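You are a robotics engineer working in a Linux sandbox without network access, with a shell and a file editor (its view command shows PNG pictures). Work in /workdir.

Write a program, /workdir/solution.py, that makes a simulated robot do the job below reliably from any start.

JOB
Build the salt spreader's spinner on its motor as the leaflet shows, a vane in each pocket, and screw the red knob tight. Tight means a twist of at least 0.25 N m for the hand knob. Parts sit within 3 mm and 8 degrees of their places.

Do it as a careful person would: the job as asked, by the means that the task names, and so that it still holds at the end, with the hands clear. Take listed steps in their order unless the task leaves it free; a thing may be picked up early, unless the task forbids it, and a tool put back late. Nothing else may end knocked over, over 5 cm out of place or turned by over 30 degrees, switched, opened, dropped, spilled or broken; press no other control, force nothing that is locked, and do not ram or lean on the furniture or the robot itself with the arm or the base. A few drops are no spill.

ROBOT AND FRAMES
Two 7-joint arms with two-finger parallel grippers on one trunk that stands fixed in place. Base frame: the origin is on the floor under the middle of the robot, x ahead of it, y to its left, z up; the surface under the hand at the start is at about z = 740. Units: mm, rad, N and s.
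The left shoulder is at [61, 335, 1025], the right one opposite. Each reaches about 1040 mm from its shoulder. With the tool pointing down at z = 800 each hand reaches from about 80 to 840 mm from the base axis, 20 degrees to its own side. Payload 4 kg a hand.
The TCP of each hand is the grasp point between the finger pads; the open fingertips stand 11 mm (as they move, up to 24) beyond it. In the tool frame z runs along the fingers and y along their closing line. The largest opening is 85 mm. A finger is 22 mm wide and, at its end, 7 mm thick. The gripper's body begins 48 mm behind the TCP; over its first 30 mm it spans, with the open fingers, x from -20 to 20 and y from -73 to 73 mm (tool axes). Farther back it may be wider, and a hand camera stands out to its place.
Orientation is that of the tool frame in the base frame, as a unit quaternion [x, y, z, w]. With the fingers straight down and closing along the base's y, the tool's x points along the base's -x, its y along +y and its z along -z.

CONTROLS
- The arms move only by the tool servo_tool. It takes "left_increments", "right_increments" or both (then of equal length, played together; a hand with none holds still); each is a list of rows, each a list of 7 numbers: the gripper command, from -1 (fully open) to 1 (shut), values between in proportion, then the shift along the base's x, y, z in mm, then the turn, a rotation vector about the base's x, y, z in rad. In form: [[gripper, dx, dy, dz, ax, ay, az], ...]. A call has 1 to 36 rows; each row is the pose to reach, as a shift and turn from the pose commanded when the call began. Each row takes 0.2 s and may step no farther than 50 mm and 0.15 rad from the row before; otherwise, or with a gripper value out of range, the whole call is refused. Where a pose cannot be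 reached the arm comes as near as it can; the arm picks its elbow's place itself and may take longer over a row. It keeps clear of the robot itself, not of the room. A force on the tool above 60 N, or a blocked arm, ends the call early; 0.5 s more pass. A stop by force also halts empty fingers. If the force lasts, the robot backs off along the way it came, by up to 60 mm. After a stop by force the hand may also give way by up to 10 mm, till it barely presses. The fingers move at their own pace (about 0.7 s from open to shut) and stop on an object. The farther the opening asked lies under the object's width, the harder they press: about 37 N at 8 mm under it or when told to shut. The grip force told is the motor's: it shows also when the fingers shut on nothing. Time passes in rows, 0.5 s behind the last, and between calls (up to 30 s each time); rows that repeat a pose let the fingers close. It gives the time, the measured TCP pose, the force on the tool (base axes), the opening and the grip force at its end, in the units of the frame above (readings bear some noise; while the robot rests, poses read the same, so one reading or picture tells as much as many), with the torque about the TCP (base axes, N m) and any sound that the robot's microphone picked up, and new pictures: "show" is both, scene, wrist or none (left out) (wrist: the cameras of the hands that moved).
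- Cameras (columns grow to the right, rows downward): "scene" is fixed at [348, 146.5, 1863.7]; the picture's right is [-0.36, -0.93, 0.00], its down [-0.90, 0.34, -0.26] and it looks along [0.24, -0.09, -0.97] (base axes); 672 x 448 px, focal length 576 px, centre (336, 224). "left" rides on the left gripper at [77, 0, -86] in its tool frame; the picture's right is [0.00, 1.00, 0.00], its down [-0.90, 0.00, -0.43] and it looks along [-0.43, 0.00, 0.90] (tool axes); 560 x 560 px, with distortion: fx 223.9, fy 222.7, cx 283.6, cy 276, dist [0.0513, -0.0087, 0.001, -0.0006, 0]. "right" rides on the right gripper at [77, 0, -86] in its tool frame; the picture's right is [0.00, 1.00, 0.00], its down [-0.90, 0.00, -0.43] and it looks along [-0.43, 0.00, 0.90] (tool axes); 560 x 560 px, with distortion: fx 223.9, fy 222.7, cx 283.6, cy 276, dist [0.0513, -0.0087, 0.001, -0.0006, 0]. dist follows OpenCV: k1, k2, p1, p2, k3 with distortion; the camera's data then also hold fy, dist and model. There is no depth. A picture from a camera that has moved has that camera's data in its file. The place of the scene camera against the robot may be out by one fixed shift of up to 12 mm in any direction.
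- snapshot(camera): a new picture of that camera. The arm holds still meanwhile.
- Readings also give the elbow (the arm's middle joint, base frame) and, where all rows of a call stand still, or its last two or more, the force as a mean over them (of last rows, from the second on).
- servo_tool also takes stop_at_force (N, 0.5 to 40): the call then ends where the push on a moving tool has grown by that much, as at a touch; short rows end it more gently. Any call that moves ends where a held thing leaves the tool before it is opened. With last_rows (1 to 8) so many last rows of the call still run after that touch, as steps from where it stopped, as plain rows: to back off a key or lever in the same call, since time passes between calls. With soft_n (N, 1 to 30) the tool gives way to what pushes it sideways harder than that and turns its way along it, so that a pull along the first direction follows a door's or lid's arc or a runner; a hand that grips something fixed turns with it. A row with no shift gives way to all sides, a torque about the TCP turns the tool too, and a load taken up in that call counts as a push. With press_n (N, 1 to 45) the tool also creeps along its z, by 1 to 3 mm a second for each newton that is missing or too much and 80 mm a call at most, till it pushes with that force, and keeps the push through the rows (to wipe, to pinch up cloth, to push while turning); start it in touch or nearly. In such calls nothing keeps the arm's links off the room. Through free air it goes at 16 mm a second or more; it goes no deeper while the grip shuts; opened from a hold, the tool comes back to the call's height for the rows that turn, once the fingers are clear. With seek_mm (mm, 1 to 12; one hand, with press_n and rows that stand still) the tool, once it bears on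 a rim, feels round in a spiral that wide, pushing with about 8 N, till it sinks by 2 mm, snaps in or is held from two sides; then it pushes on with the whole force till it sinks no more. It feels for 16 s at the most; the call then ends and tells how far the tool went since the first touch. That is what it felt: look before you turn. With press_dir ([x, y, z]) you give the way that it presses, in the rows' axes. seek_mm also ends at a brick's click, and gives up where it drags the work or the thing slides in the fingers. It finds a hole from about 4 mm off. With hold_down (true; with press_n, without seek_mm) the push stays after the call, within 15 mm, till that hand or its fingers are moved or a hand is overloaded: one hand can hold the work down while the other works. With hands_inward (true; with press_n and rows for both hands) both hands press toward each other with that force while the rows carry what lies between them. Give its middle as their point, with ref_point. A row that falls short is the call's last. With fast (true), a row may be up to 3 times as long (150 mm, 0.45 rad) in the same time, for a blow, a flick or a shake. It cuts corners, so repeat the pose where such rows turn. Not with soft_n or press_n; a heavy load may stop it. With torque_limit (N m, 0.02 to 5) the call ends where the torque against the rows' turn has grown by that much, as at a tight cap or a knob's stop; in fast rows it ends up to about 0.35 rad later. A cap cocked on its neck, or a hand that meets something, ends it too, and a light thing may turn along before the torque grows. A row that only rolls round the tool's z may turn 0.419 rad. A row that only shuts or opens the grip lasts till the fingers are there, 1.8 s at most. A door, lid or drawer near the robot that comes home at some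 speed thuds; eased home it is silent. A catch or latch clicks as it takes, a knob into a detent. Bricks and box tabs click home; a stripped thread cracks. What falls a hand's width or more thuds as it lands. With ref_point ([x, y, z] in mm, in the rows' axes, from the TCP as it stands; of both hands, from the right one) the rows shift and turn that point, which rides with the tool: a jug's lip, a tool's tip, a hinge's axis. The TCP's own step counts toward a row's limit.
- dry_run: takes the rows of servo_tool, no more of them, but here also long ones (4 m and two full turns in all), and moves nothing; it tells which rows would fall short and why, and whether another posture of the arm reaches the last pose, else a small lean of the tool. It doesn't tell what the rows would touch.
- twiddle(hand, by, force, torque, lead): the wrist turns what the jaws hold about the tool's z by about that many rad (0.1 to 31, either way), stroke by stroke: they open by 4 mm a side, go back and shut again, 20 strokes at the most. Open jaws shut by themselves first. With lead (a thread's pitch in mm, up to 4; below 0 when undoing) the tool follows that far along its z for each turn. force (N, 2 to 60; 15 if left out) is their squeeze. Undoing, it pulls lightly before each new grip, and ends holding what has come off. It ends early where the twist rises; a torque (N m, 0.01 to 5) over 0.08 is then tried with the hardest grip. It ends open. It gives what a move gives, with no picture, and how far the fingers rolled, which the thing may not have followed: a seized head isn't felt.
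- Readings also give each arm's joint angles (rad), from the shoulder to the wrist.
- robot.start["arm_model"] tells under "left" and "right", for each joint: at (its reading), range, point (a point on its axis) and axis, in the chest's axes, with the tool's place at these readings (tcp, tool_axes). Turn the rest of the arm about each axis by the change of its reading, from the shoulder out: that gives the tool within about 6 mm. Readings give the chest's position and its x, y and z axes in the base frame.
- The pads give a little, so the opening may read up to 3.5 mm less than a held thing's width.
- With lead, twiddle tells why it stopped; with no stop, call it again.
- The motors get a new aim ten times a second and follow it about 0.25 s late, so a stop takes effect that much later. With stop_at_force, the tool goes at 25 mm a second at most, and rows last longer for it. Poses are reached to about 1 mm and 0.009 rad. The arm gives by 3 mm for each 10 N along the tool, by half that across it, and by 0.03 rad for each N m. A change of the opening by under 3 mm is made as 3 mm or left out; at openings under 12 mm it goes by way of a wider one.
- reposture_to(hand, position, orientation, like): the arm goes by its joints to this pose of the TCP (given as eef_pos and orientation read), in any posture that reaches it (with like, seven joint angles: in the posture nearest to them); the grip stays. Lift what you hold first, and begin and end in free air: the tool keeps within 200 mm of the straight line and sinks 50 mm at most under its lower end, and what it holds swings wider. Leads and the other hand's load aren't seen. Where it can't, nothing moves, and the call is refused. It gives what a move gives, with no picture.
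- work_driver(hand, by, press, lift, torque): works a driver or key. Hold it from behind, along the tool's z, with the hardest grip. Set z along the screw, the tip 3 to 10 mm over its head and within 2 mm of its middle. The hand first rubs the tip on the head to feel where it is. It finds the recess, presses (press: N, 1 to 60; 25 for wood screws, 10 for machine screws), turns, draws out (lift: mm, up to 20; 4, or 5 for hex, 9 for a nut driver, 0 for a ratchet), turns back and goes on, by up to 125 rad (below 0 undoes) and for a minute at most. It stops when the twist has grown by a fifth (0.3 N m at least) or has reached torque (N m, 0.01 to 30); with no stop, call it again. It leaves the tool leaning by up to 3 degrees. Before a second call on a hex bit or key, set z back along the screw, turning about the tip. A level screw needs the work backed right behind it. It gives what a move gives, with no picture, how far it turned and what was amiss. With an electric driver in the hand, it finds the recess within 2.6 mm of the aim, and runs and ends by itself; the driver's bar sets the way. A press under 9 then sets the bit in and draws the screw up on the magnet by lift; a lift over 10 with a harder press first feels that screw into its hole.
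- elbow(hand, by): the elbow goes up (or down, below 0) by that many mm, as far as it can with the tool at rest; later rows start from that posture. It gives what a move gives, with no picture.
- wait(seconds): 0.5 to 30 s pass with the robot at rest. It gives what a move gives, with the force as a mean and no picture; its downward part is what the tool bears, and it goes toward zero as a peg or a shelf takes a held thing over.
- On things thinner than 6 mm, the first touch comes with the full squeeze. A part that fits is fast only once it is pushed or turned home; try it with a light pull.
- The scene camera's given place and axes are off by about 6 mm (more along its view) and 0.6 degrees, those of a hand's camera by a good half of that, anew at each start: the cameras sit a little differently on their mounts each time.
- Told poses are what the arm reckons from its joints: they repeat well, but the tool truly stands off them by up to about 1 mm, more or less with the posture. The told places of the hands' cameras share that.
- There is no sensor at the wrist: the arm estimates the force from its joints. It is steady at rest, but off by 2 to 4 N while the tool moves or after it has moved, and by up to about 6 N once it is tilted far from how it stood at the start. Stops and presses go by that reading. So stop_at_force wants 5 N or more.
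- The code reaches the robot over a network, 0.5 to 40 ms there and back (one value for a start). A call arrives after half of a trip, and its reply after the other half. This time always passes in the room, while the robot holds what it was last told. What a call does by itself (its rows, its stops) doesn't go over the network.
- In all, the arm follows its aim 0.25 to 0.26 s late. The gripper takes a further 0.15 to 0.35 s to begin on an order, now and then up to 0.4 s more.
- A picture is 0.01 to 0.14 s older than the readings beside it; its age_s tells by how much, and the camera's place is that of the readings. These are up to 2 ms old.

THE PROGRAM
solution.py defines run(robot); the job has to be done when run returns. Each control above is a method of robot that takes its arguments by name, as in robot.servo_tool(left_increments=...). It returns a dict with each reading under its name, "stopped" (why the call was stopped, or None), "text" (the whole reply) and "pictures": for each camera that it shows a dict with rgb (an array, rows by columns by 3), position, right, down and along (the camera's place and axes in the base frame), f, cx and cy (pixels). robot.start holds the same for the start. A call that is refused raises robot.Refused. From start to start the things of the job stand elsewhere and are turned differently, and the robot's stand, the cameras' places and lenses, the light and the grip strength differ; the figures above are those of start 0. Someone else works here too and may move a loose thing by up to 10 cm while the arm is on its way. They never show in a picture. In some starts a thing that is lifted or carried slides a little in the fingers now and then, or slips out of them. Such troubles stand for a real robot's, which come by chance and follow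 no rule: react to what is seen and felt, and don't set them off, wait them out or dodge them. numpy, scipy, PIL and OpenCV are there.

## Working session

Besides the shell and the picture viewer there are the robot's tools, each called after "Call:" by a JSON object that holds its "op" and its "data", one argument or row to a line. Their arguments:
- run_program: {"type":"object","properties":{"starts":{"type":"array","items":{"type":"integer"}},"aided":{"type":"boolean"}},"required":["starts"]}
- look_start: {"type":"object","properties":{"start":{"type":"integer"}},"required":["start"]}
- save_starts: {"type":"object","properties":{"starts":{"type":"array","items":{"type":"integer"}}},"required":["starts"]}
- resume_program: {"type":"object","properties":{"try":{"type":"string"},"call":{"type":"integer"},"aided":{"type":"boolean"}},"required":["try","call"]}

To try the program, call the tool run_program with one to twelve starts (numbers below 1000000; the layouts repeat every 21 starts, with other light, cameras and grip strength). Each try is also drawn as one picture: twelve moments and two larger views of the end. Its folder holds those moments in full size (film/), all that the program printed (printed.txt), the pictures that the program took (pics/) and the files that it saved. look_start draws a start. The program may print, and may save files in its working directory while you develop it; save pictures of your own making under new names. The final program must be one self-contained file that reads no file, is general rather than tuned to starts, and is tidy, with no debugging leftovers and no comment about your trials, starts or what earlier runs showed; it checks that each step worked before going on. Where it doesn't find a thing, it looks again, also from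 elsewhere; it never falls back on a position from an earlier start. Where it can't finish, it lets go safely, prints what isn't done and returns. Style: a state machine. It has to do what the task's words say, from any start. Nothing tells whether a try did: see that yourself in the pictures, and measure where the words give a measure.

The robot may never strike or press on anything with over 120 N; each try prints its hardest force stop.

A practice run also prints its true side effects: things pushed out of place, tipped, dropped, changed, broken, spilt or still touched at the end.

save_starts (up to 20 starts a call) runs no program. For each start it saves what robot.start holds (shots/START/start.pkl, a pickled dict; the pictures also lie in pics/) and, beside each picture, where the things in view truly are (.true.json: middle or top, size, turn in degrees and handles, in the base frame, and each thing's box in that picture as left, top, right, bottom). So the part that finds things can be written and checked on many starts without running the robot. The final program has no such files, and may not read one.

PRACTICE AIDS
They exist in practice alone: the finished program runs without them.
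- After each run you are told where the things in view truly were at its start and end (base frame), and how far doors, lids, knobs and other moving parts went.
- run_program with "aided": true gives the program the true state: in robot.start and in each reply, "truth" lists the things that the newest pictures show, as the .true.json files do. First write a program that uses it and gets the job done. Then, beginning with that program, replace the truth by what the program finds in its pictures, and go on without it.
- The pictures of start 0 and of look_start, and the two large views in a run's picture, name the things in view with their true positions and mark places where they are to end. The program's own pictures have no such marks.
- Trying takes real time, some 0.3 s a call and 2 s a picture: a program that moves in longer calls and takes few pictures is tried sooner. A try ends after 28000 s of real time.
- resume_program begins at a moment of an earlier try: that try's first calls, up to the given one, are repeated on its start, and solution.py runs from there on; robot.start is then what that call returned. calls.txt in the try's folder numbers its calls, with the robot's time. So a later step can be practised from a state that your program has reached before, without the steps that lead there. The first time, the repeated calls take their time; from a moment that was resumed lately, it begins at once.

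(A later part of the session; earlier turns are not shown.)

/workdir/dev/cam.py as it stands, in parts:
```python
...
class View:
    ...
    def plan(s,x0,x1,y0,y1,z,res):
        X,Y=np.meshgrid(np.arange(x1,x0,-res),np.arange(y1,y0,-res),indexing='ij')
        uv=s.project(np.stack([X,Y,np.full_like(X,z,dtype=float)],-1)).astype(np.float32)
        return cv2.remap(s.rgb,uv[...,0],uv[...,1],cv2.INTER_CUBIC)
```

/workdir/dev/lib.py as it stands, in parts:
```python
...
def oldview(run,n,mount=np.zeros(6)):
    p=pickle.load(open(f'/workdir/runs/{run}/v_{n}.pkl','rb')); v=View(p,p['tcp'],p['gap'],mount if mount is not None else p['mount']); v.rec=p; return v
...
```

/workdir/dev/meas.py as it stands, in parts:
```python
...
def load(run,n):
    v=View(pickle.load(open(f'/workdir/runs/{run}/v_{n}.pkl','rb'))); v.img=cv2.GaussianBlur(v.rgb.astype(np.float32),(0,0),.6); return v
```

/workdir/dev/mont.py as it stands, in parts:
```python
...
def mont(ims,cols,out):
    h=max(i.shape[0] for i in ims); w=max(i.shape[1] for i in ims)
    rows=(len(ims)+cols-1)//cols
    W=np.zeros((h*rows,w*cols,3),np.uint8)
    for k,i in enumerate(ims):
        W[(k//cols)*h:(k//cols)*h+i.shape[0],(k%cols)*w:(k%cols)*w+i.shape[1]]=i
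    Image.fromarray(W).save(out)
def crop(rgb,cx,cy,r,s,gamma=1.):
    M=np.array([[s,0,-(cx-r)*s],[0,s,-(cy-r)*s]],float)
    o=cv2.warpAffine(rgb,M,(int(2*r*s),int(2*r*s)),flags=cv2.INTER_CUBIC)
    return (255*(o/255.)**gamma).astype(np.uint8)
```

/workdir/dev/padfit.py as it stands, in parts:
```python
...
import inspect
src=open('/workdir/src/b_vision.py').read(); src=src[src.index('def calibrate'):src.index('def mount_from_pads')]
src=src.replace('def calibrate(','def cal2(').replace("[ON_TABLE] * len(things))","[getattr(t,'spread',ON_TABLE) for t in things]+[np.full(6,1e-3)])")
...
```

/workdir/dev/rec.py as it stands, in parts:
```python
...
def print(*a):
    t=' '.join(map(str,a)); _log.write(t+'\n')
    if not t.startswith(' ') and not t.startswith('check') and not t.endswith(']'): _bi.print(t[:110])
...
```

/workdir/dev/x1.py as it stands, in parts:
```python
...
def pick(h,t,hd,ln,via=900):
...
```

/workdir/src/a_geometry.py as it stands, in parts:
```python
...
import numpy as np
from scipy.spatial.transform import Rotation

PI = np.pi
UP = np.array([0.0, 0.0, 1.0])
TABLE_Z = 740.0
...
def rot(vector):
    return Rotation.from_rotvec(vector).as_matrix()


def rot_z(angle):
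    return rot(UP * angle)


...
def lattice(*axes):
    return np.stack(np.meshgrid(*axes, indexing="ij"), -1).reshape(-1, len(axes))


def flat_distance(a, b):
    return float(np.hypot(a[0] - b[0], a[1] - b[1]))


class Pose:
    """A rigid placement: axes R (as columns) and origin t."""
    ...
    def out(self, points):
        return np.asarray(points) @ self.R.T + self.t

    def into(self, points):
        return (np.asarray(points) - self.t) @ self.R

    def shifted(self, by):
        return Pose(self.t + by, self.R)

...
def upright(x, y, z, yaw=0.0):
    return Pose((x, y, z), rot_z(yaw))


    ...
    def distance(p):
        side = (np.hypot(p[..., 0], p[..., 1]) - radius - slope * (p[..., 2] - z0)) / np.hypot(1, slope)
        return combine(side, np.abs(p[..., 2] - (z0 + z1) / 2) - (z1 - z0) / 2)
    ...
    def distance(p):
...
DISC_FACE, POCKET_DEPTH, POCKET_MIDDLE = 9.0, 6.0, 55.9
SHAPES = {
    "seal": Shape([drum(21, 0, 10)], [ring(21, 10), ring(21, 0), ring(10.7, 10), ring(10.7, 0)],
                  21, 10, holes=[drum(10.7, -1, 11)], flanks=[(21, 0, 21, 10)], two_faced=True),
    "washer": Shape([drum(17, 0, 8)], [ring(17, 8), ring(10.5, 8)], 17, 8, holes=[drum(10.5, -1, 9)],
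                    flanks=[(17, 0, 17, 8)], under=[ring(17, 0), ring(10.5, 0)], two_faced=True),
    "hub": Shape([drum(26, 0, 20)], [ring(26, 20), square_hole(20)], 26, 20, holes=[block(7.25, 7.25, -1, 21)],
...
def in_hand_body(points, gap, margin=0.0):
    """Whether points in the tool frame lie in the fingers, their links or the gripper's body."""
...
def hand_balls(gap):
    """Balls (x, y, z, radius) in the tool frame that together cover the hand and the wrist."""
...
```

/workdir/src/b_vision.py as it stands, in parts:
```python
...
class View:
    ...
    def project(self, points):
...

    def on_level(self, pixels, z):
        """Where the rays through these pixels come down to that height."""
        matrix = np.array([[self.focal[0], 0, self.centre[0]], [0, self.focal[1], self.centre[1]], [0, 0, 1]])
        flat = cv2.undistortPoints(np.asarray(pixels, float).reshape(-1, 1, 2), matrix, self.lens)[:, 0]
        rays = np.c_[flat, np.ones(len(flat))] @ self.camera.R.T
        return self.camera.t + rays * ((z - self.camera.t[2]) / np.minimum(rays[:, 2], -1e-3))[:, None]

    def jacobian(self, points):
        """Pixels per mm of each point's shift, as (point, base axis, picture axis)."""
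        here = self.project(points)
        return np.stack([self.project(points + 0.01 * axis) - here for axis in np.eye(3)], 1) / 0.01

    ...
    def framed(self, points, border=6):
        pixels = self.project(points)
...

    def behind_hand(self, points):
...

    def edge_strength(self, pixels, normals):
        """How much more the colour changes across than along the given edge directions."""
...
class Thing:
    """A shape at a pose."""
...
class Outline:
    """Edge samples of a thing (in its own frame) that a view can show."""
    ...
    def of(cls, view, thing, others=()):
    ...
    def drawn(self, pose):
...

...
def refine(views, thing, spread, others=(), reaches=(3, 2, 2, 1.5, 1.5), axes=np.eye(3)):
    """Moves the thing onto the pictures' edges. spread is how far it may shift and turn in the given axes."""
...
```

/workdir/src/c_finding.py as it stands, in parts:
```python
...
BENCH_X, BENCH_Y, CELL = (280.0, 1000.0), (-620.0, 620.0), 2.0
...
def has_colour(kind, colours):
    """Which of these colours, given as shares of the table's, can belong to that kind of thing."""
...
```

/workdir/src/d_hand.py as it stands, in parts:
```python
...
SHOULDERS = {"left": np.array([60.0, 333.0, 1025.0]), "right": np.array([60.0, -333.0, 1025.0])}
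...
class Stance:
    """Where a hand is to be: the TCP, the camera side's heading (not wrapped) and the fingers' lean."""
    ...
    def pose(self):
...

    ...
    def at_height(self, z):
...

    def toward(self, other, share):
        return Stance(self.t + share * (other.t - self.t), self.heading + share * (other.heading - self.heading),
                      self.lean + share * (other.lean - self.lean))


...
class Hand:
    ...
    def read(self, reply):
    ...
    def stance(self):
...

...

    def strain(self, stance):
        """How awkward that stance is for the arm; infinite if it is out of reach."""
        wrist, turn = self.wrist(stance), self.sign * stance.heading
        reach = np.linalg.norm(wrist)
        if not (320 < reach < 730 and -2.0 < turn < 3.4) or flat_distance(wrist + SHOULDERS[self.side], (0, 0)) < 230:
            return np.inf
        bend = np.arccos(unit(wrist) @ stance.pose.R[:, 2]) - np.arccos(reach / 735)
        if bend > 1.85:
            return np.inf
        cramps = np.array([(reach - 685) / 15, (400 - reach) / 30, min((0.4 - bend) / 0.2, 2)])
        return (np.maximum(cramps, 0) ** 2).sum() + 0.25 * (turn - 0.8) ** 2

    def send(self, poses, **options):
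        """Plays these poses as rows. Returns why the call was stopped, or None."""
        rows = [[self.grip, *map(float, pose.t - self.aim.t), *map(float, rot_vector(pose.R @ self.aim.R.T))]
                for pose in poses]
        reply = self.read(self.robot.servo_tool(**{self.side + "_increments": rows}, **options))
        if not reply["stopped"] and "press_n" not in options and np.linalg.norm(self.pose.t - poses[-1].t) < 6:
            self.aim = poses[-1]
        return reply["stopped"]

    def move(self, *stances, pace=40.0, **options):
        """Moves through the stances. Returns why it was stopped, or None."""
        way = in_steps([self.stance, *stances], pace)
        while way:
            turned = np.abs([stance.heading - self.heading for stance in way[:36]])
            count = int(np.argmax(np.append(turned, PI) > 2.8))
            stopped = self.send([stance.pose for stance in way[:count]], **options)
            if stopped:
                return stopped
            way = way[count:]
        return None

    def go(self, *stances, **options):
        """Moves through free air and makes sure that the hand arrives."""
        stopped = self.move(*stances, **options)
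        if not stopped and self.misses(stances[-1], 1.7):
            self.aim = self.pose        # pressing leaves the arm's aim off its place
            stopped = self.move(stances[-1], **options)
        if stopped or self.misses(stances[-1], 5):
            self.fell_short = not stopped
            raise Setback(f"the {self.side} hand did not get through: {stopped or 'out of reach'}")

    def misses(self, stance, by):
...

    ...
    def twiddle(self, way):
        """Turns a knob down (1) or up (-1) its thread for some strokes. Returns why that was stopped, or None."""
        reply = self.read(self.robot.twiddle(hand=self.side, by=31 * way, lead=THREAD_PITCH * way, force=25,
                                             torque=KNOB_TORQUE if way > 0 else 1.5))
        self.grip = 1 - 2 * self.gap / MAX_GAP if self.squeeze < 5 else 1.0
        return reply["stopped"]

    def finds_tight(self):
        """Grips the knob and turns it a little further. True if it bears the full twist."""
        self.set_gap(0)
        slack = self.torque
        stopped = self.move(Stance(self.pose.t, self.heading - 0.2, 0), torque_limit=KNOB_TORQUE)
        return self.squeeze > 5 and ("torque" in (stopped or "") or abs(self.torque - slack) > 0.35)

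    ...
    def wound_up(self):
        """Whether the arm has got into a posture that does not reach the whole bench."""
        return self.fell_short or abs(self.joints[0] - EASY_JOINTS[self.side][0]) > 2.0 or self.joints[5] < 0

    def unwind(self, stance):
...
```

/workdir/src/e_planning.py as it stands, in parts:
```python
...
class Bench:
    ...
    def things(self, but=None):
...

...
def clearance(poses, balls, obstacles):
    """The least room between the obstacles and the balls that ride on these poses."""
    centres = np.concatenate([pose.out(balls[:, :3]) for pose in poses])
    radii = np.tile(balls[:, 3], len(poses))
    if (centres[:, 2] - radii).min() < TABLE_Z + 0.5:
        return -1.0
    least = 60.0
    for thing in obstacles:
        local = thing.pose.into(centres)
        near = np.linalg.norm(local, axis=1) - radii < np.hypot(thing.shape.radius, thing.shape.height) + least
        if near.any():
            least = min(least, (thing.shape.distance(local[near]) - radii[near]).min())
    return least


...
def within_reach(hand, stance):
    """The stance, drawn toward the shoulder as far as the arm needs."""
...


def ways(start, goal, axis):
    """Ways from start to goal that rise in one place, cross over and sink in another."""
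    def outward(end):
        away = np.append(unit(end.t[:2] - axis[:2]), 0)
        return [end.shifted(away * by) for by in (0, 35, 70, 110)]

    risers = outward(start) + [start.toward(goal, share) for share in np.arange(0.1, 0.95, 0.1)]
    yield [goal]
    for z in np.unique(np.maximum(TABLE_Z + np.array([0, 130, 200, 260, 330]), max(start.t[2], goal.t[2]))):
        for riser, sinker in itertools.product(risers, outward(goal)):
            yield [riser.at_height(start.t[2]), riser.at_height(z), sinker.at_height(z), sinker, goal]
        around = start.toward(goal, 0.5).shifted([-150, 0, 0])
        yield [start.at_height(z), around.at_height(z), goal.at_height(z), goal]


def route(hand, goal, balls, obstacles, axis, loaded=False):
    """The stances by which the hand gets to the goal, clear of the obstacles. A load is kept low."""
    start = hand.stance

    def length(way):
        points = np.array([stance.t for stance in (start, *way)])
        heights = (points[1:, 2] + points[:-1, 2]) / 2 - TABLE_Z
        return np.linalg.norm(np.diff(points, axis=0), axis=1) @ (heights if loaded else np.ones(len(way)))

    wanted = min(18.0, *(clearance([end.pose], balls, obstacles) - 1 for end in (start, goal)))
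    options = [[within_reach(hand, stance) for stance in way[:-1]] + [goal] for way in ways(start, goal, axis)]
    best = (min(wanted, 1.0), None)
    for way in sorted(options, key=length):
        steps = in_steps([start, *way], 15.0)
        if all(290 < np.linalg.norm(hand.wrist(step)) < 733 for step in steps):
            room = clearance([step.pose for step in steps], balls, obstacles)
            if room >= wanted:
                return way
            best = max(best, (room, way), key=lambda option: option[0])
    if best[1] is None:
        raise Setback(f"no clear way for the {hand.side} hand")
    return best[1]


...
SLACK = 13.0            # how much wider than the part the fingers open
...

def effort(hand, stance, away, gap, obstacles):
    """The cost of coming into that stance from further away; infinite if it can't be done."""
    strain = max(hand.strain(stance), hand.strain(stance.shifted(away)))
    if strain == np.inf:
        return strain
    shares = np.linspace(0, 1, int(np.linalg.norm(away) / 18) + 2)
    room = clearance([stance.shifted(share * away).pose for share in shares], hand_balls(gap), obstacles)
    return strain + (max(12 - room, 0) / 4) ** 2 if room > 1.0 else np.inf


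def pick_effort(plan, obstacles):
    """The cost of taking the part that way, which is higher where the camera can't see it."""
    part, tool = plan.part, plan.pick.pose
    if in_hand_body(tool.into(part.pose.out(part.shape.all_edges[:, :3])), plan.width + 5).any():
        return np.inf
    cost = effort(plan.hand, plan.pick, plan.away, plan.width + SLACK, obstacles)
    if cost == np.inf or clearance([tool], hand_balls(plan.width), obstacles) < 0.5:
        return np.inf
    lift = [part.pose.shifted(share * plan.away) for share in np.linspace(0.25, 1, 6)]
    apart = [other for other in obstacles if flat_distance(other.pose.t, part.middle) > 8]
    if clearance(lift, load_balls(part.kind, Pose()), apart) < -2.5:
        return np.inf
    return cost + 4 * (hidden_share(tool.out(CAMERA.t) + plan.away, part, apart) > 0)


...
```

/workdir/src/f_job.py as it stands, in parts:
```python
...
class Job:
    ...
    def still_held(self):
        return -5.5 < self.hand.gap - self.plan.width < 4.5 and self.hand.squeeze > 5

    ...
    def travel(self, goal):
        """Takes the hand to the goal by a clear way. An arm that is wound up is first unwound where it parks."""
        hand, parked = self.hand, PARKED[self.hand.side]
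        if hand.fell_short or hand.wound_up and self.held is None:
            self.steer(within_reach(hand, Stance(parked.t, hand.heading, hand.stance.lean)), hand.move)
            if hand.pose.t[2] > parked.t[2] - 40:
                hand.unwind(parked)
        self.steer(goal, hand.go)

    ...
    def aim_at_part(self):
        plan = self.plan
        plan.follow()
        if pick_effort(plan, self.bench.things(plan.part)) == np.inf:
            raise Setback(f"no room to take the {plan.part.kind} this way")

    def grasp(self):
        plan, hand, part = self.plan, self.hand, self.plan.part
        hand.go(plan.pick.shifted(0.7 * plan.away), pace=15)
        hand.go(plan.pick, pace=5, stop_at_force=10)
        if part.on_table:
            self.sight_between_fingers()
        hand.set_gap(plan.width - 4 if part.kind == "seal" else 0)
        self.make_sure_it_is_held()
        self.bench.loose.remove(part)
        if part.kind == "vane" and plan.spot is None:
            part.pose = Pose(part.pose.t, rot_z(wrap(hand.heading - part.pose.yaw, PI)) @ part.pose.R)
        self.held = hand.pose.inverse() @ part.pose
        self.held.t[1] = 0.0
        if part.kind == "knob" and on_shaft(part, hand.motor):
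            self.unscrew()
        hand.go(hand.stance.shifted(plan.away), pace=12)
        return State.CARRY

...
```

```bash
cd /workdir; python - <<'P'
def sub(f,a,b):
    s=open(f).read(); assert s.count(a)==1,(f,a,s.count(a)); open(f,'w').write(s.replace(a,b))
def between(f,a,b,new):
    s=open(f).read(); i=s.index(a); j=s.index(b,i) if b else len(s); open(f,'w').write(s[:i]+new+s[j:])
f='src/d_hand.py'
between(f,'    def strain(self','    def send(self','''    def stretch(self, stance):
        """How far the wrist is from the shoulder in that stance, and how much it has to bend."""
        wrist = self.wrist(stance)
        reach = np.linalg.norm(wrist)
        return reach, np.arccos(wrist @ stance.pose.R[:, 2] / reach) - np.arccos(min(reach / 735, 1))

    def can_pass(self, stance):
        reach, bend = self.stretch(stance)
        return 290 < reach < 733 and bend < 1.92

    def strain(self, stance):
        """How awkward that stance is for the arm; infinite if it is out of reach."""
        (reach, bend), turn = self.stretch(stance), self.sign * stance.heading
        from_trunk = flat_distance(self.wrist(stance) + SHOULDERS[self.side], (0, 0))
        if not (320 < reach < 730 and bend < 1.85 and -2.0 < turn < 3.4 and from_trunk > 230):
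            return np.inf
        cramps = np.array([(reach - 685) / 15, (400 - reach) / 30, min((0.4 - bend) / 0.2, 2)])
        return (np.maximum(cramps, 0) ** 2).sum() + 0.25 * (turn - 0.8) ** 2

''')
sub(f,'''            if stopped:
                return stopped
            way = way[count:]
''','''            if stopped or self.misses(way[count - 1], 8):
                return stopped
            way = way[count:]
''')
sub(f,'''        if not stopped and self.misses(stances[-1], 1.7):
''','''        if not stopped and self.misses(stances[-1], 1.7) and not self.misses(stances[-1], 12):
''')
sub(f,'self.joints[5] < 0\n','self.joints[5] < -0.3\n')
sub(f,'''    def toward(self, other, share):''','''    def straightened(self):
        return Stance(self.t, self.heading, 0.1)

    def toward(self, other, share):''')
sub(f,'self.squeeze < 5','self.squeeze < 2'); sub(f,'self.squeeze > 5','self.squeeze > 2')
f='src/e_planning.py'
sub(f,'''        yield [start.at_height(z), around.at_height(z), goal.at_height(z), goal]
''','''        yield [start.at_height(z), around.at_height(z), goal.at_height(z), goal]
        yield [start.at_height(z).straightened(), goal.at_height(z).straightened(), goal]
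''')
sub(f,'all(290 < np.linalg.norm(hand.wrist(step)) < 733 for step in steps)','all(map(hand.can_pass, steps[2:]))')
sub(f,'''def effort(hand, stance, away, gap, obstacles):''','''def effort(hand, stance, away, gap, obstacles, least_room=1.0):''')
sub(f,'if room > 1.0 else','if room > least_room else')
between(f,'def pick_effort','    lift = [part','''def pick_effort(plan, obstacles, spare=1.0):
    """The cost of taking the part that way with some room to spare. It is higher where the camera can't see it."""
    part, tool = plan.part, plan.pick.pose
    if in_hand_body(tool.into(part.pose.out(part.shape.all_edges[:, :3])), plan.width + 6, spare).any():
        return np.inf
    cost = effort(plan.hand, plan.pick, plan.away, plan.width + SLACK, obstacles, 2 * spare)
    if cost == np.inf or clearance([tool], hand_balls(plan.width), obstacles) < max(spare, -0.5):
        return np.inf
''')
sub(f,'apart) < -2.5:','apart) < spare - 3.5:')
sub(f,'''    if (centres[:, 2] - radii).min() < TABLE_Z + 0.5:
        return -1.0
''','''    if (centres[:, 2] - radii).min() < TABLE_Z + 0.5:
        return -10.0
''')
f='src/f_job.py'
sub(f,'self.hand.squeeze > 5','self.hand.squeeze > 2')
sub(f,'plan.width - 4 if','plan.width - 4.5 if')
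sub(f,'within_reach(hand, Stance(parked.t, hand.heading, hand.stance.lean))','Stance(parked.t, hand.heading, parked.lean)')
sub(f,'pick_effort(plan, self.bench.things(plan.part)) == np.inf','pick_effort(plan, self.bench.things(plan.part), spare=-1.0) == np.inf')
P
cat > dev/cases.py <<'P'
from lib import *
def known(v): 
    return [Thing(k,Pose(t,R)) for k,t,R,d in v.rec['things'] if not d]
def cases(pat='015_*'):
    for f in sorted(glob.glob(f'/workdir/runs/{pat}/case_*.pkl')):
        k,n0,n1,n2,T=pickle.load(open(f,'rb')); run=f.split('/')[-2]
        if T['centre'][2]<700: continue
        yield run,k,range(n0+1,n1+1),range(n1+1,n2+1),T
if __name__=='__main__':
    ims=[]
    for i,(run,k,W,C,T) in enumerate(cases()):
        print(i,run[-2:],k,T['centre'],T['tilt'],len(W),len(C),end=' | ')
        if i in map(int,sys.argv[1:]):
          for n in list(C)[:3]:
            v=oldview(run,f'{n:03d}',None); c=v.project(np.array(T['centre'])); ims.append(crop(v.rgb,c[0],c[1],65,1.6,.85))
    if ims: mont(ims,6,'/workdir/pics/a.png')
P
cd dev; python cases.py; 
```

```text
0 40 vane [601.0, -21.0, 831.0] 93 4 4 | 1 40 vane [659.0, -56.0, 832.0] 0 4 4 | 2 40 cone [660.0, 0.0, 853.0] 4 4 4 | 3 40 agitator [605.0, -134.0, 749.0] 180 4 4 | 4 40 washer [659.0, 1.0, 874.0] 5 4 4 | 5 41 agitator [654.0, -93.0, 749.0] 0 4 4 | 6 42 seal [540.0, -212.0, 745.0] 0 4 4 | 7 42 hub [559.0, -23.0, 750.0] 0 4 4 | 8 42 agitator [629.0, -92.0, 749.0] 0 4 4 | 9 43 seal [587.0, -215.0, 745.0] 0 4 4 | 10 43 hub [660.0, 0.0, 795.0] 0 4 4 | 11 45 vane [611.0, -377.0, 754.0] 0 4 4 | 12 45 vane [473.0, 2.0, 754.0] 180 4 4 | 13 45 cone [660.0, -1.0, 841.0] 0 4 4 | 14 45 agitator [695.0, -51.0, 833.0] 0 4 4 | 15 45 washer [660.0, 0.0, 862.0] 0 4 4 | 16 45 knob [264.0, 21.0, 759.0] 71 4 4 | 17 46 vane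 [568.0, 12.0, 838.0] 0 4 4 | 18 46 vane [627.0, -84.0, 838.0] 0 4 4 | 19 46 cone [661.0, 0.0, 859.0] 8 4 4 | 20 46 agitator [430.0, -329.0, 749.0] 0 4 4 | 21 46 washer [718.0, -120.0, 744.0] 180 4 4 | 22 47 vane [601.0, -27.0, 831.0] 93 4 4 | 23 47 vane [579.0, -159.0, 754.0] 0 4 4 | 24 47 cone [653.0, -55.0, 841.0] 0 4 4 | 25 47 agitator [660.0, 0.0, 848.0] 0 4 4 | 26 47 washer [660.0, 0.0, 861.0] 0 4 4 | 27 48 seal [573.0, -155.0, 745.0] 0 4 4 | 28 48 hub [660.0, 0.0, 795.0] 0 4 4 | 29 49 agitator [659.0, -99.0, 749.0] 0 4 4 | 30 50 vane [604.0, -57.0, 838.0] 0 4 4 | 31 50 vane [659.0, -71.0, 838.0] 0 4 4 | 32 50 cone [499.0, -291.0, 757.0] 0 4 4 | 33 50 agitator [582.0, -355.0, 749.0] 0 4 4 | 34 50 washer [659.0, 2.0, 876.0] 40 4 4 | 35 51 vane [511.0, -51.0, 747.0] 93 4 4 | 36 51 vane [681.0, -118.0, 747.0] 93 4 4 | 37 51 cone [627.0, -32.0, 848.0] 16 4 4 | 38 51 agitator [684.0, -60.0, 833.0] 0 4 4 | 39 51 washer [660.0, 0.0, 843.0] 0 4 4 | 40 51 knob [388.0, 166.0, 755.0] 180 4 4 | 
```

```bash
cd /workdir/dev; python cases.py 0 3 7 14 16 21 34 36 >/dev/null
```

```text
(no output)
```

View /workdir/pics/a.png

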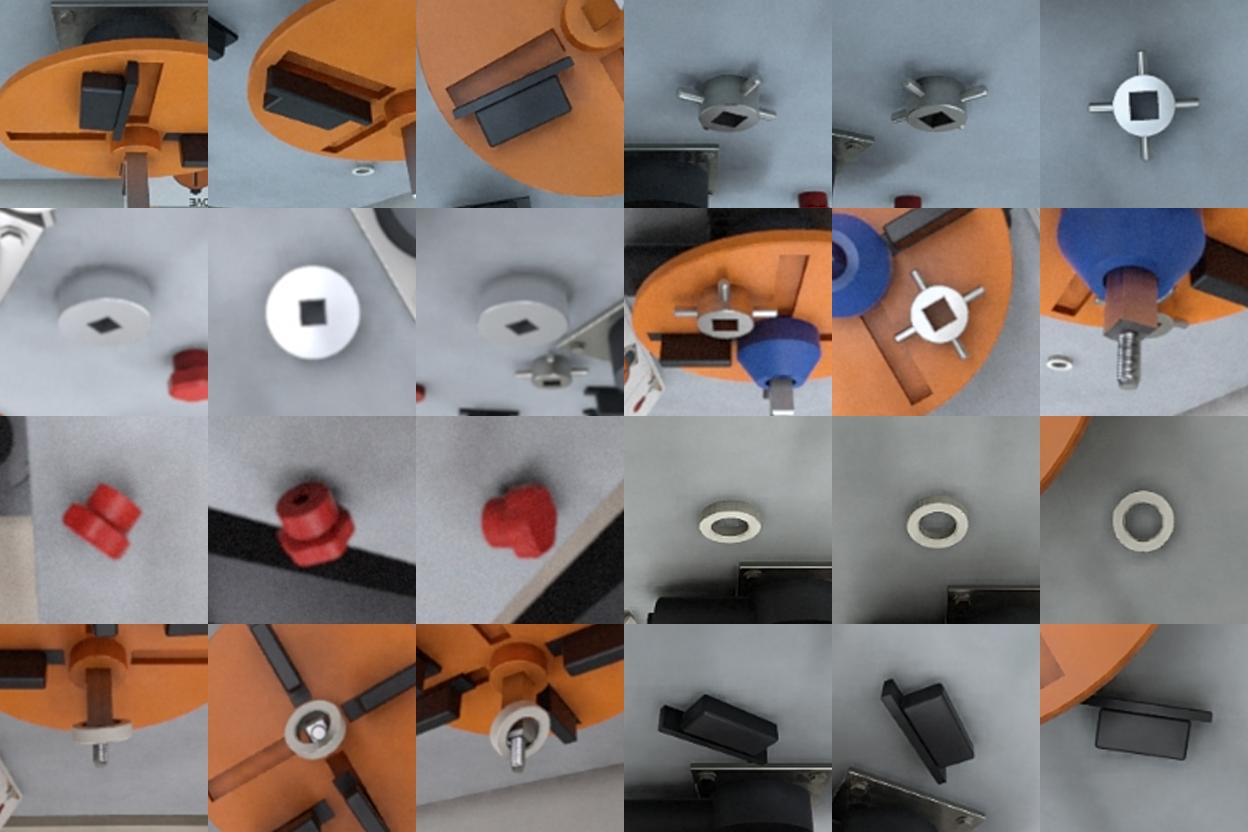

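```bash
cd /workdir; cat > src/c_search.py <<'P'


# ---------------------------------------------------------------- searching for a fallen part

GREYS = ("motor", "vane", "hub", "agitator", "washer")
ANYHOW = np.array([6, 6, 6, 0.3, 0.3, 0.3])


class Clue:
    """What one picture says of the points at which a lost part may be: 1 for, -1 against, 0 if it can't tell."""

    def __init__(self, view, kind, known):
        self.view = view
        colours = view.image / view.white
        like = colours.max(axis=2) < 0.45 if kind == "vane" else has_colour(kind, colours)
        if kind in GREYS:
            around = cv2.medianBlur(view.rgb, 71).astype(np.float32)
            like &= np.abs(view.image - around).max(axis=2) > (0.2 if kind == "vane" else 0.05) * around.max(axis=2)
        self.votes = np.where(like, 1, -1).astype(np.int8)
        self.disc, self.disc_top = np.zeros_like(like), -np.inf
        for thing in known:
            covered = self.covered(thing)
            if thing.kind == "disc":
                self.disc, self.disc_top = covered, thing.pose.t[2] + DISC_FACE - POCKET_DEPTH
            else:
                alike = thing.kind == "leaflet" or (thing.kind in GREYS) == (kind in GREYS)
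                self.votes[covered & (alike | ~like)] = 0
        rows, columns = like.shape
        pixels = lattice(np.arange(4, rows, 8), np.arange(4, columns, 8))[:, ::-1]
        hand = view.behind_hand(view.camera.t + 200 * view.rays(pixels)).reshape(rows // 8, -1).astype(np.uint8)
        self.votes[cv2.resize(cv2.dilate(hand, np.ones((3, 3))), (columns, rows)) > 0] = 0

    def covered(self, thing):
        """The pixels that a known thing takes up, with a rim round them."""
        view, mask = self.view, np.zeros(self.votes.shape, np.uint8)
        points = thing.pose.out(thing.shape.filling)
        points = points[view.framed(points, 0)]
        if len(points):
            mask[tuple(view.project(points).astype(int).T[::-1])] = 1
            size = 2.4 * thing.shape.grain * view.focal[0] / np.linalg.norm(points - view.camera.t, axis=1).min()
            mask = cv2.dilate(mask, np.ones((2 * int(size / 2) + 3,) * 2))
        return mask > 0

    def at(self, points):
        pixels = self.view.project(points)
        inside = ((pixels > 0) & (pixels < self.votes.shape[::-1])).all(axis=1)
        index = tuple((pixels * inside[:, None]).astype(int).T[::-1])
        return self.votes[index] * (inside & ~(self.disc[index] & (points[:, 2] < self.disc_top)))


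def verdict(clues, points):
    """How much the pictures together speak for each point: near 1 only if several do and none is against."""
    votes = np.array([clue.at(points) for clue in clues])
    for_it, against = (votes > 0).sum(axis=0), (votes < 0).sum(axis=0)
    return (for_it - 2.0 * against) / (for_it + 2.0 * against + 1)


def traces(clues, kind, known, count=3):
    """The likeliest places of the lost part, anywhere on the bench or on the spinner."""
    axes = np.arange(250, BENCH_X[1], 5.0), np.arange(*BENCH_Y, 5.0), TABLE_Z + np.arange(5, 190, 5.0)
    cells = lattice(*axes)
    motor = next(thing for thing in known if thing.kind == "motor")
    possible = (cells[:, 2] < TABLE_Z + 55) | (np.hypot(*(cells - motor.pose.t)[:, :2].T) < 125)
    likely = np.zeros(len(cells), np.float32)
    likely[possible] = np.maximum(verdict(clues, cells[possible]) - 0.5, 0)
    for thing in known:
        likely[likely > 0] *= thing.shape.distance(thing.pose.into(cells[likely > 0])) > 0
    reach = SHAPES[kind].radius
    likely = ndimage.gaussian_filter(likely.reshape([len(axis) for axis in axes]), reach / 10, mode="constant").ravel()
    places = []
    while len(places) < count and likely.max() > 1e-3:
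        places.append(cells[likely.argmax()])
        print("   trace", places[-1], likely.max())
        likely[np.linalg.norm(cells - places[-1], axis=1) < 2.2 * reach] = 0
    return places


def attitudes(shape):
    """Axes for all the ways in which the shape can lie, about a third of a radian apart."""
    spins = np.arange(0, shape.period - 0.1, PI / 10) if shape.period else [0.0]
    for tilt in np.arange(0, 6 if shape.two_faced else 11) * PI / 10:
        for bearing in np.linspace(0, 2 * PI, max(round(20 * np.sin(tilt)), 1), endpoint=False):
            yield from (rot_z(bearing) @ rot([0, tilt, 0]) @ rot_z(spin) for spin in spins)


def rough_poses(clues, kind, place, count=20):
    """Poses near the place, well apart, in which the part best fills the room that the pictures leave for it."""
    shape = SHAPES[kind]
    step, span = shape.radius / 10, np.arange(-24, 25)
    room = verdict(clues, place + step * lattice(span, span, span)).reshape((len(span),) * 3)
    body = shape.filling[::1 + len(shape.filling) // 90] - UP * shape.height / 2
    shifts = lattice(*[np.arange(-8, 9, 2)] * 3)
    strides = np.array([len(span) ** 2, len(span), 1])
    fits = []
    for axes in attitudes(shape):
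        cells = (np.rint(body @ axes.T / step).astype(int) + 24) @ strides
        merits = room.ravel()[(shifts @ strides)[:, None] + cells].mean(axis=1)
        fits.append((merits.max(), Pose(place + step * shifts[merits.argmax()] - axes[:, 2] * shape.height / 2, axes)))
    poses = []
    for _, pose in sorted(fits, key=lambda fit: -fit[0]):
        telling = 0 if kind == "vane" else 2
        if len(poses) < count and all(pose.R[:, 2] @ other.R[:, 2] < 0.9 or abs(pose.R[:, telling] @ other.R[:, telling]) < 0.9 for other in poses):
            poses.append(pose)
    return poses


def sweep_in_space(views, thing, span, known):
    """Shifts the thing by up to span mm in any direction, to where its edges best fit all the pictures."""
    shifts = lattice(*[np.linspace(-span, span, 2 * int(min(span / 1.5, 10)) + 1)] * 3)
    merits = np.zeros(len(shifts))
    for view in views:
        outline = Outline.of(view, thing, known)
        outline.edges = outline.edges[::1 + len(outline.edges) // 50]
        if len(outline.edges) >= 12:
            pixels, normals = outline.drawn(thing.pose)
            rates = view.jacobian(thing.pose.out(outline.edges[:, :3]))
            strength = view.edge_strength(pixels + np.tensordot(shifts, rates, (1, 1)), normals[None])
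            merits += (strength / (strength + 4.0)).mean(axis=1)
    thing.pose = thing.pose.shifted(shifts[merits.argmax()])
    return merits.max()


def find_anyhow(clues, kind, place, known):
    """The part near that place, in whatever way it lies, or None."""
    shape, views = SHAPES[kind], [clue.view for clue in clues]
    fallen = [Thing(kind, pose) for pose in rough_poses(clues, kind, place)]
    standing = [Thing(kind, upright(*place - UP * shape.height / 2, yaw))
                for yaw in np.arange(0, shape.period or 0.1, 0.2)]
    trials = sorted(fallen, key=lambda thing: -sweep_in_space(views, thing, 0.2 * shape.radius, known))[:8]
    trials += sorted(standing, key=lambda thing: -sweep_in_space(views, thing, 18, known))[:2]

    def merit(thing):
        refine(views, thing, ANYHOW, known, (6, 4, 3, 3, 2, 2, 1.5, 1.5))
        if shape.two_faced and thing.pose.tilt > PI / 2:
            thing.pose = thing.pose @ Pose(UP * shape.height, rot([PI, 0, 0]))
        body = thing.pose.out(shape.filling)
        thing.sunk = max(TABLE_Z - body[:, 2].min(), *(-other.shape.distance(other.pose.into(body)).min() for other in known))
        thing.fill = verdict(clues, body).mean()
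        return thing.score + 0.3 * thing.fill

    trials.sort(key=lambda thing: -merit(thing))
    return trials
P
python - <<'P'
def sub(f,a,b):
    s=open(f).read(); assert s.count(a)==1,(f,a,s.count(a)); open(f,'w').write(s.replace(a,b))
def between(f,a,b,new):
    s=open(f).read(); i=s.index(a); j=s.index(b,i) if b else len(s); open(f,'w').write(s[:i]+new+s[j:])
sub('src/a_geometry.py','from scipy.spatial','from scipy import ndimage\nfrom scipy.spatial')
between('src/b_vision.py','    def on_level','    def jacobian','''    def rays(self, pixels):
        matrix = np.array([[self.focal[0], 0, self.centre[0]], [0, self.focal[1], self.centre[1]], [0, 0, 1]])
        flat = cv2.undistortPoints(np.asarray(pixels, float).reshape(-1, 1, 2), matrix, self.lens)[:, 0]
        return np.c_[flat, np.ones(len(flat))] @ self.camera.R.T

    def on_level(self, pixels, z):
        """Where the rays through these pixels come down to that height."""
        rays = self.rays(pixels)
        return self.camera.t + rays * ((z - self.camera.t[2]) / np.minimum(rays[:, 2], -1e-3))[:, None]

''')
P
cat > dev/tsearch.py <<'P'
from cases import *
import builtins,io,contextlib
mode=sys.argv[1]; sel=list(map(int,sys.argv[3:])); pat=sys.argv[2]
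for i,(run,k,W,C,T) in enumerate(cases(pat)):
    if sel and i not in sel: continue
    t0=time.time(); c=np.array(T['centre']); head=f"{i} {k} z{c[2]:.0f} t{T['tilt']}:"
    if mode=='t':
        V=[oldview(run,f'{n:03d}',None) for n in W]; K=known(V[0]); b=io.StringIO()
        with contextlib.redirect_stdout(b): P=traces([Clue(v,k,K) for v in V],k,K)
        L=[float(l.split()[-1]) for l in b.getvalue().split('\n') if l]
        print(head,' '.join(f'{np.linalg.norm(p-c):.0f}/{l*1000:.0f}' for p,l in zip(P,L)),f'{time.time()-t0:.0f}s',end=' | ',flush=True)
    else:
        V=[oldview(run,f'{n:03d}',None) for n in C]; K=known(V[0])
        R=find_anyhow([Clue(v,k,K) for v in V],k,c+np.random.default_rng(i).normal(0,4,3),K)
        ok=lambda t: np.linalg.norm(t.middle-c)<3.5 and abs(np.degrees(t.pose.tilt)-(min(T['tilt'],180-T['tilt']) if t.shape.two_faced else T['tilt']))<10
        d=lambda t: f"d{np.linalg.norm(t.middle-c):.1f} t{np.degrees(t.pose.tilt):.0f} s{t.score:.2f} f{t.fill:.2f} k{t.sunk:.0f}"
        bad=[t for t in R if not ok(t)]; good=[t for t in R if ok(t)]
        print(head,'OK' if ok(R[0]) else 'BAD',d(good[0]) if good else '-','||',d(bad[0]) if bad else '-',f'{time.time()-t0:.0f}s',flush=True)
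P
cd dev; export OMP_NUM_THREADS=1; (python tsearch.py f '015_*' > /tmp/f.txt 2>&1 &); python tsearch.py t '015_*'; sleep 200; echo; cat /tmp/f.txt
```

```text
0 vane z831 t93: 2/30 1s | 1 vane z832 t0: 5/42 77/1 1s | 2 cone z853 t4: 16/121 79/32 50/18 1s | 3 agitator z749 t180: 129/113 7/94 73/88 1s | 4 washer z874 t5: 148/172 34/138 134/126 1s | 5 agitator z749 t0: 12/127 558/109 523/105 1s | 6 seal z745 t0: 12/45 36/3 0s | 7 hub z750 t0: 155/148 20/130 122/113 1s | 8 agitator z749 t0: 18/131 455/114 563/111 1s | 9 seal z745 t0: 8/64 41/2 448/2 1s | 10 hub z795 t0: 260/84 329/69 483/64 1s | 11 vane z754 t0: 401/44 400/35 330/11 1s | 12 vane z754 t180: 347/15 259/7 256/3 1s | 13 cone z841 t0: 14/67 51/3 55/1 1s | 14 agitator z833 t0: 460/115 142/114 50/101 1s | 15 washer z862 t0: 140/184 139/179 114/160 1s | 16 knob z759 t71: 448/25 407/7 409/7 1s | 17 vane z838 t0: 9/31 1s | 18 vane z838 t0: 3/38 269/3 1s | 19 cone z859 t8: 10/141 75/42 58/8 1s | 20 agitator z749 t0: 10/94 166/22 213/16 1s | 21 washer z744 t180: 268/158 169/153 183/141 1s | 22 vane z831 t93: 5/30 376/19 628/4 1s | 23 vane z754 t0: 6/28 157/1 1s | 24 cone z841 t0: 6/153 60/4 68/4 1s | 25 agitator z848 t0: 139/128 504/114 125/100 1s | 26 washer z861 t0: 137/177 153/175 153/165 1s | 27 seal z745 t0: 9/54 325/3 39/2 1s | 28 hub z795 t0: 58/66 80/65 487/60 1s | 29 agitator z749 t0: 14/119 550/114 414/102 1s | 30 vane z838 t0: 4/32 393/22 604/11 1s | 31 vane z838 t0: 6/22 271/2 1s | 32 cone z757 t0: 9/123 61/4 1s | 33 agitator z749 t0: 321/115 237/110 244/103 1s | 34 washer z876 t40: 149/189 150/173 33/161 1s | 35 vane z747 t93: 3/55 295/36 252/1 1s | 36 vane z747 t93: 9/58 515/3 198/2 1s | 37 cone z848 t16: 5/179 68/23 60/4 1s | 38 agitator z833 t0: 160/136 120/98 63/89 1s | 39 washer z843 t0: 146/210 124/186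 117/156 1s | 40 knob z755 t180: 310/7 336/4 365/4 1s | 
0 vane z831 t93: OK d0.7 t94 s0.68 f0.58 k0 || d2.8 t82 s0.51 f0.57 k4 4s
1 vane z832 t0: OK d1.1 t2 s0.87 f0.54 k4 || d3.4 t173 s0.51 f0.46 k4 4s
2 cone z853 t4: OK d0.7 t4 s0.85 f0.73 k3 || d16.1 t174 s0.50 f0.74 k9 3s
3 agitator z749 t180: OK d0.4 t2 s0.77 f0.65 k-1 || d13.7 t50 s0.27 f0.73 k21 2s
4 washer z874 t5: OK d0.7 t4 s0.95 f0.32 k0 || d2.7 t31 s0.47 f0.26 k4 2s
5 agitator z749 t0: OK d1.0 t0 s0.76 f0.67 k-1 || d16.9 t34 s0.29 f0.72 k22 3s
6 seal z745 t0: OK d1.1 t1 s0.86 f0.68 k0 || d1.7 t18 s0.47 f0.60 k7 1s
7 hub z750 t0: OK d0.8 t1 s0.78 f0.48 k0 || d14.5 t6 s0.32 f0.64 k16 3s
8 agitator z749 t0: OK d1.1 t3 s0.72 f0.66 k0 || d2.7 t64 s0.30 f0.63 k19 3s
9 seal z745 t0: OK d0.2 t0 s0.93 f0.70 k-1 || d0.6 t14 s0.55 f0.69 k4 1s
10 hub z795 t0: OK d0.5 t1 s0.94 f0.03 k0 || d5.1 t42 s0.35 f0.08 k10 3s
11 vane z754 t0: OK d1.8 t1 s0.64 f0.11 k5 || d2.2 t22 s0.47 f0.06 k5 3s
12 vane z754 t180: OK d2.3 t178 s0.65 f0.61 k0 || d2.7 t1 s0.52 f0.54 k1 3s
13 cone z841 t0: OK d1.8 t1 s0.83 f0.65 k8 || d19.1 t179 s0.70 f0.55 k9 3s
14 agitator z833 t0: OK d2.0 t2 s0.72 f0.03 k-0 || d7.2 t24 s0.37 f0.08 k-3 3s
15 washer z862 t0: OK d2.0 t2 s0.97 f0.22 k1 || d11.4 t12 s0.31 f0.19 k4 2s
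16 knob z759 t71: OK d0.9 t72 s0.76 f0.80 k-2 || d5.8 t48 s0.38 f0.70 k5 2s
17 vane z838 t0: OK d0.8 t3 s0.73 f0.53 k2 || d4.3 t13 s0.55 f0.41 k-1 4s
18 vane z838 t0: OK d1.0 t0 s0.71 f0.72 k1 || d4.7 t28 s0.51 f0.53 k3 4s
19 cone z859 t8: OK d1.4 t8 s0.93 f0.75 k0 || d16.9 t172 s0.71 f0.75 k12 3s
20 agitator z749 t0: OK d1.2 t1 s0.80 f0.56 k-2 || d3.8 t18 s0.32 f0.57 k3 2s
21 washer z744 t180: OK d1.2 t0 s0.99 f0.54 k-2 || d2.4 t29 s0.63 f0.58 k4 1s
22 vane z831 t93: BAD - || d3.5 t81 s0.64 f0.44 k4 3s
23 vane z754 t0: OK d1.8 t0 s0.69 f0.38 k0 || d3.7 t27 s0.52 f0.35 k2 3s
24 cone z841 t0: OK d0.8 t0 s0.92 f0.76 k-1 || d18.2 t180 s0.69 f0.60 k4 3s
25 agitator z848 t0: OK d0.5 t3 s0.71 f-0.10 k1 || d36.8 t18 s0.30 f0.49 k-1 3s
26 washer z861 t0: OK d0.6 t1 s0.91 f0.06 k-0 || d12.6 t50 s0.23 f0.16 k0 2s
27 seal z745 t0: OK d1.2 t0 s0.98 f0.72 k-1 || d4.4 t17 s0.50 f0.55 k0 1s
28 hub z795 t0: OK d1.4 t1 s0.87 f0.05 k0 || d7.0 t45 s0.30 f0.10 k17 3s
29 agitator z749 t0: OK d1.7 t0 s0.74 f0.63 k-2 || d11.7 t3 s0.33 f0.63 k4 2s
30 vane z838 t0: OK d1.7 t3 s0.73 f0.44 k1 || d11.1 t45 s0.45 f0.39 k4 3s
31 vane z838 t0: OK d2.5 t4 s0.73 f0.59 k1 || d9.4 t53 s0.50 f0.40 k4 4s
32 cone z757 t0: OK d1.9 t1 s0.95 f0.77 k-2 || d14.2 t141 s0.41 f0.65 k19 2s
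33 agitator z749 t0: OK d1.7 t0 s0.78 f0.68 k-2 || d5.7 t20 s0.41 f0.73 k7 2s
34 washer z876 t40: OK d1.6 t40 s0.68 f0.00 k1 || d3.7 t27 s0.43 f0.27 k-1 2s
35 vane z747 t93: OK d1.2 t98 s0.63 f0.75 k0 || d0.7 t83 s0.58 f0.67 k0 3s
36 vane z747 t93: BAD - || d18.4 t3 s0.47 f0.60 k15 3s
37 cone z848 t16: OK d1.1 t17 s0.96 f0.77 k-0 || d17.3 t164 s0.67 f0.71 k4 3s
38 agitator z833 t0: OK d0.9 t2 s0.77 f-0.15 k0 || d7.9 t34 s0.24 f0.01 k0 3s
39 washer z843 t0: OK d0.5 t0 s0.90 f0.08 k0 || d0.8 t27 s0.67 f0.12 k6 2s
40 knob z755 t180: OK d0.7 t180 s0.87 f0.80 k-2 || d14.2 t1 s0.51 f0.60 k14 2s
```

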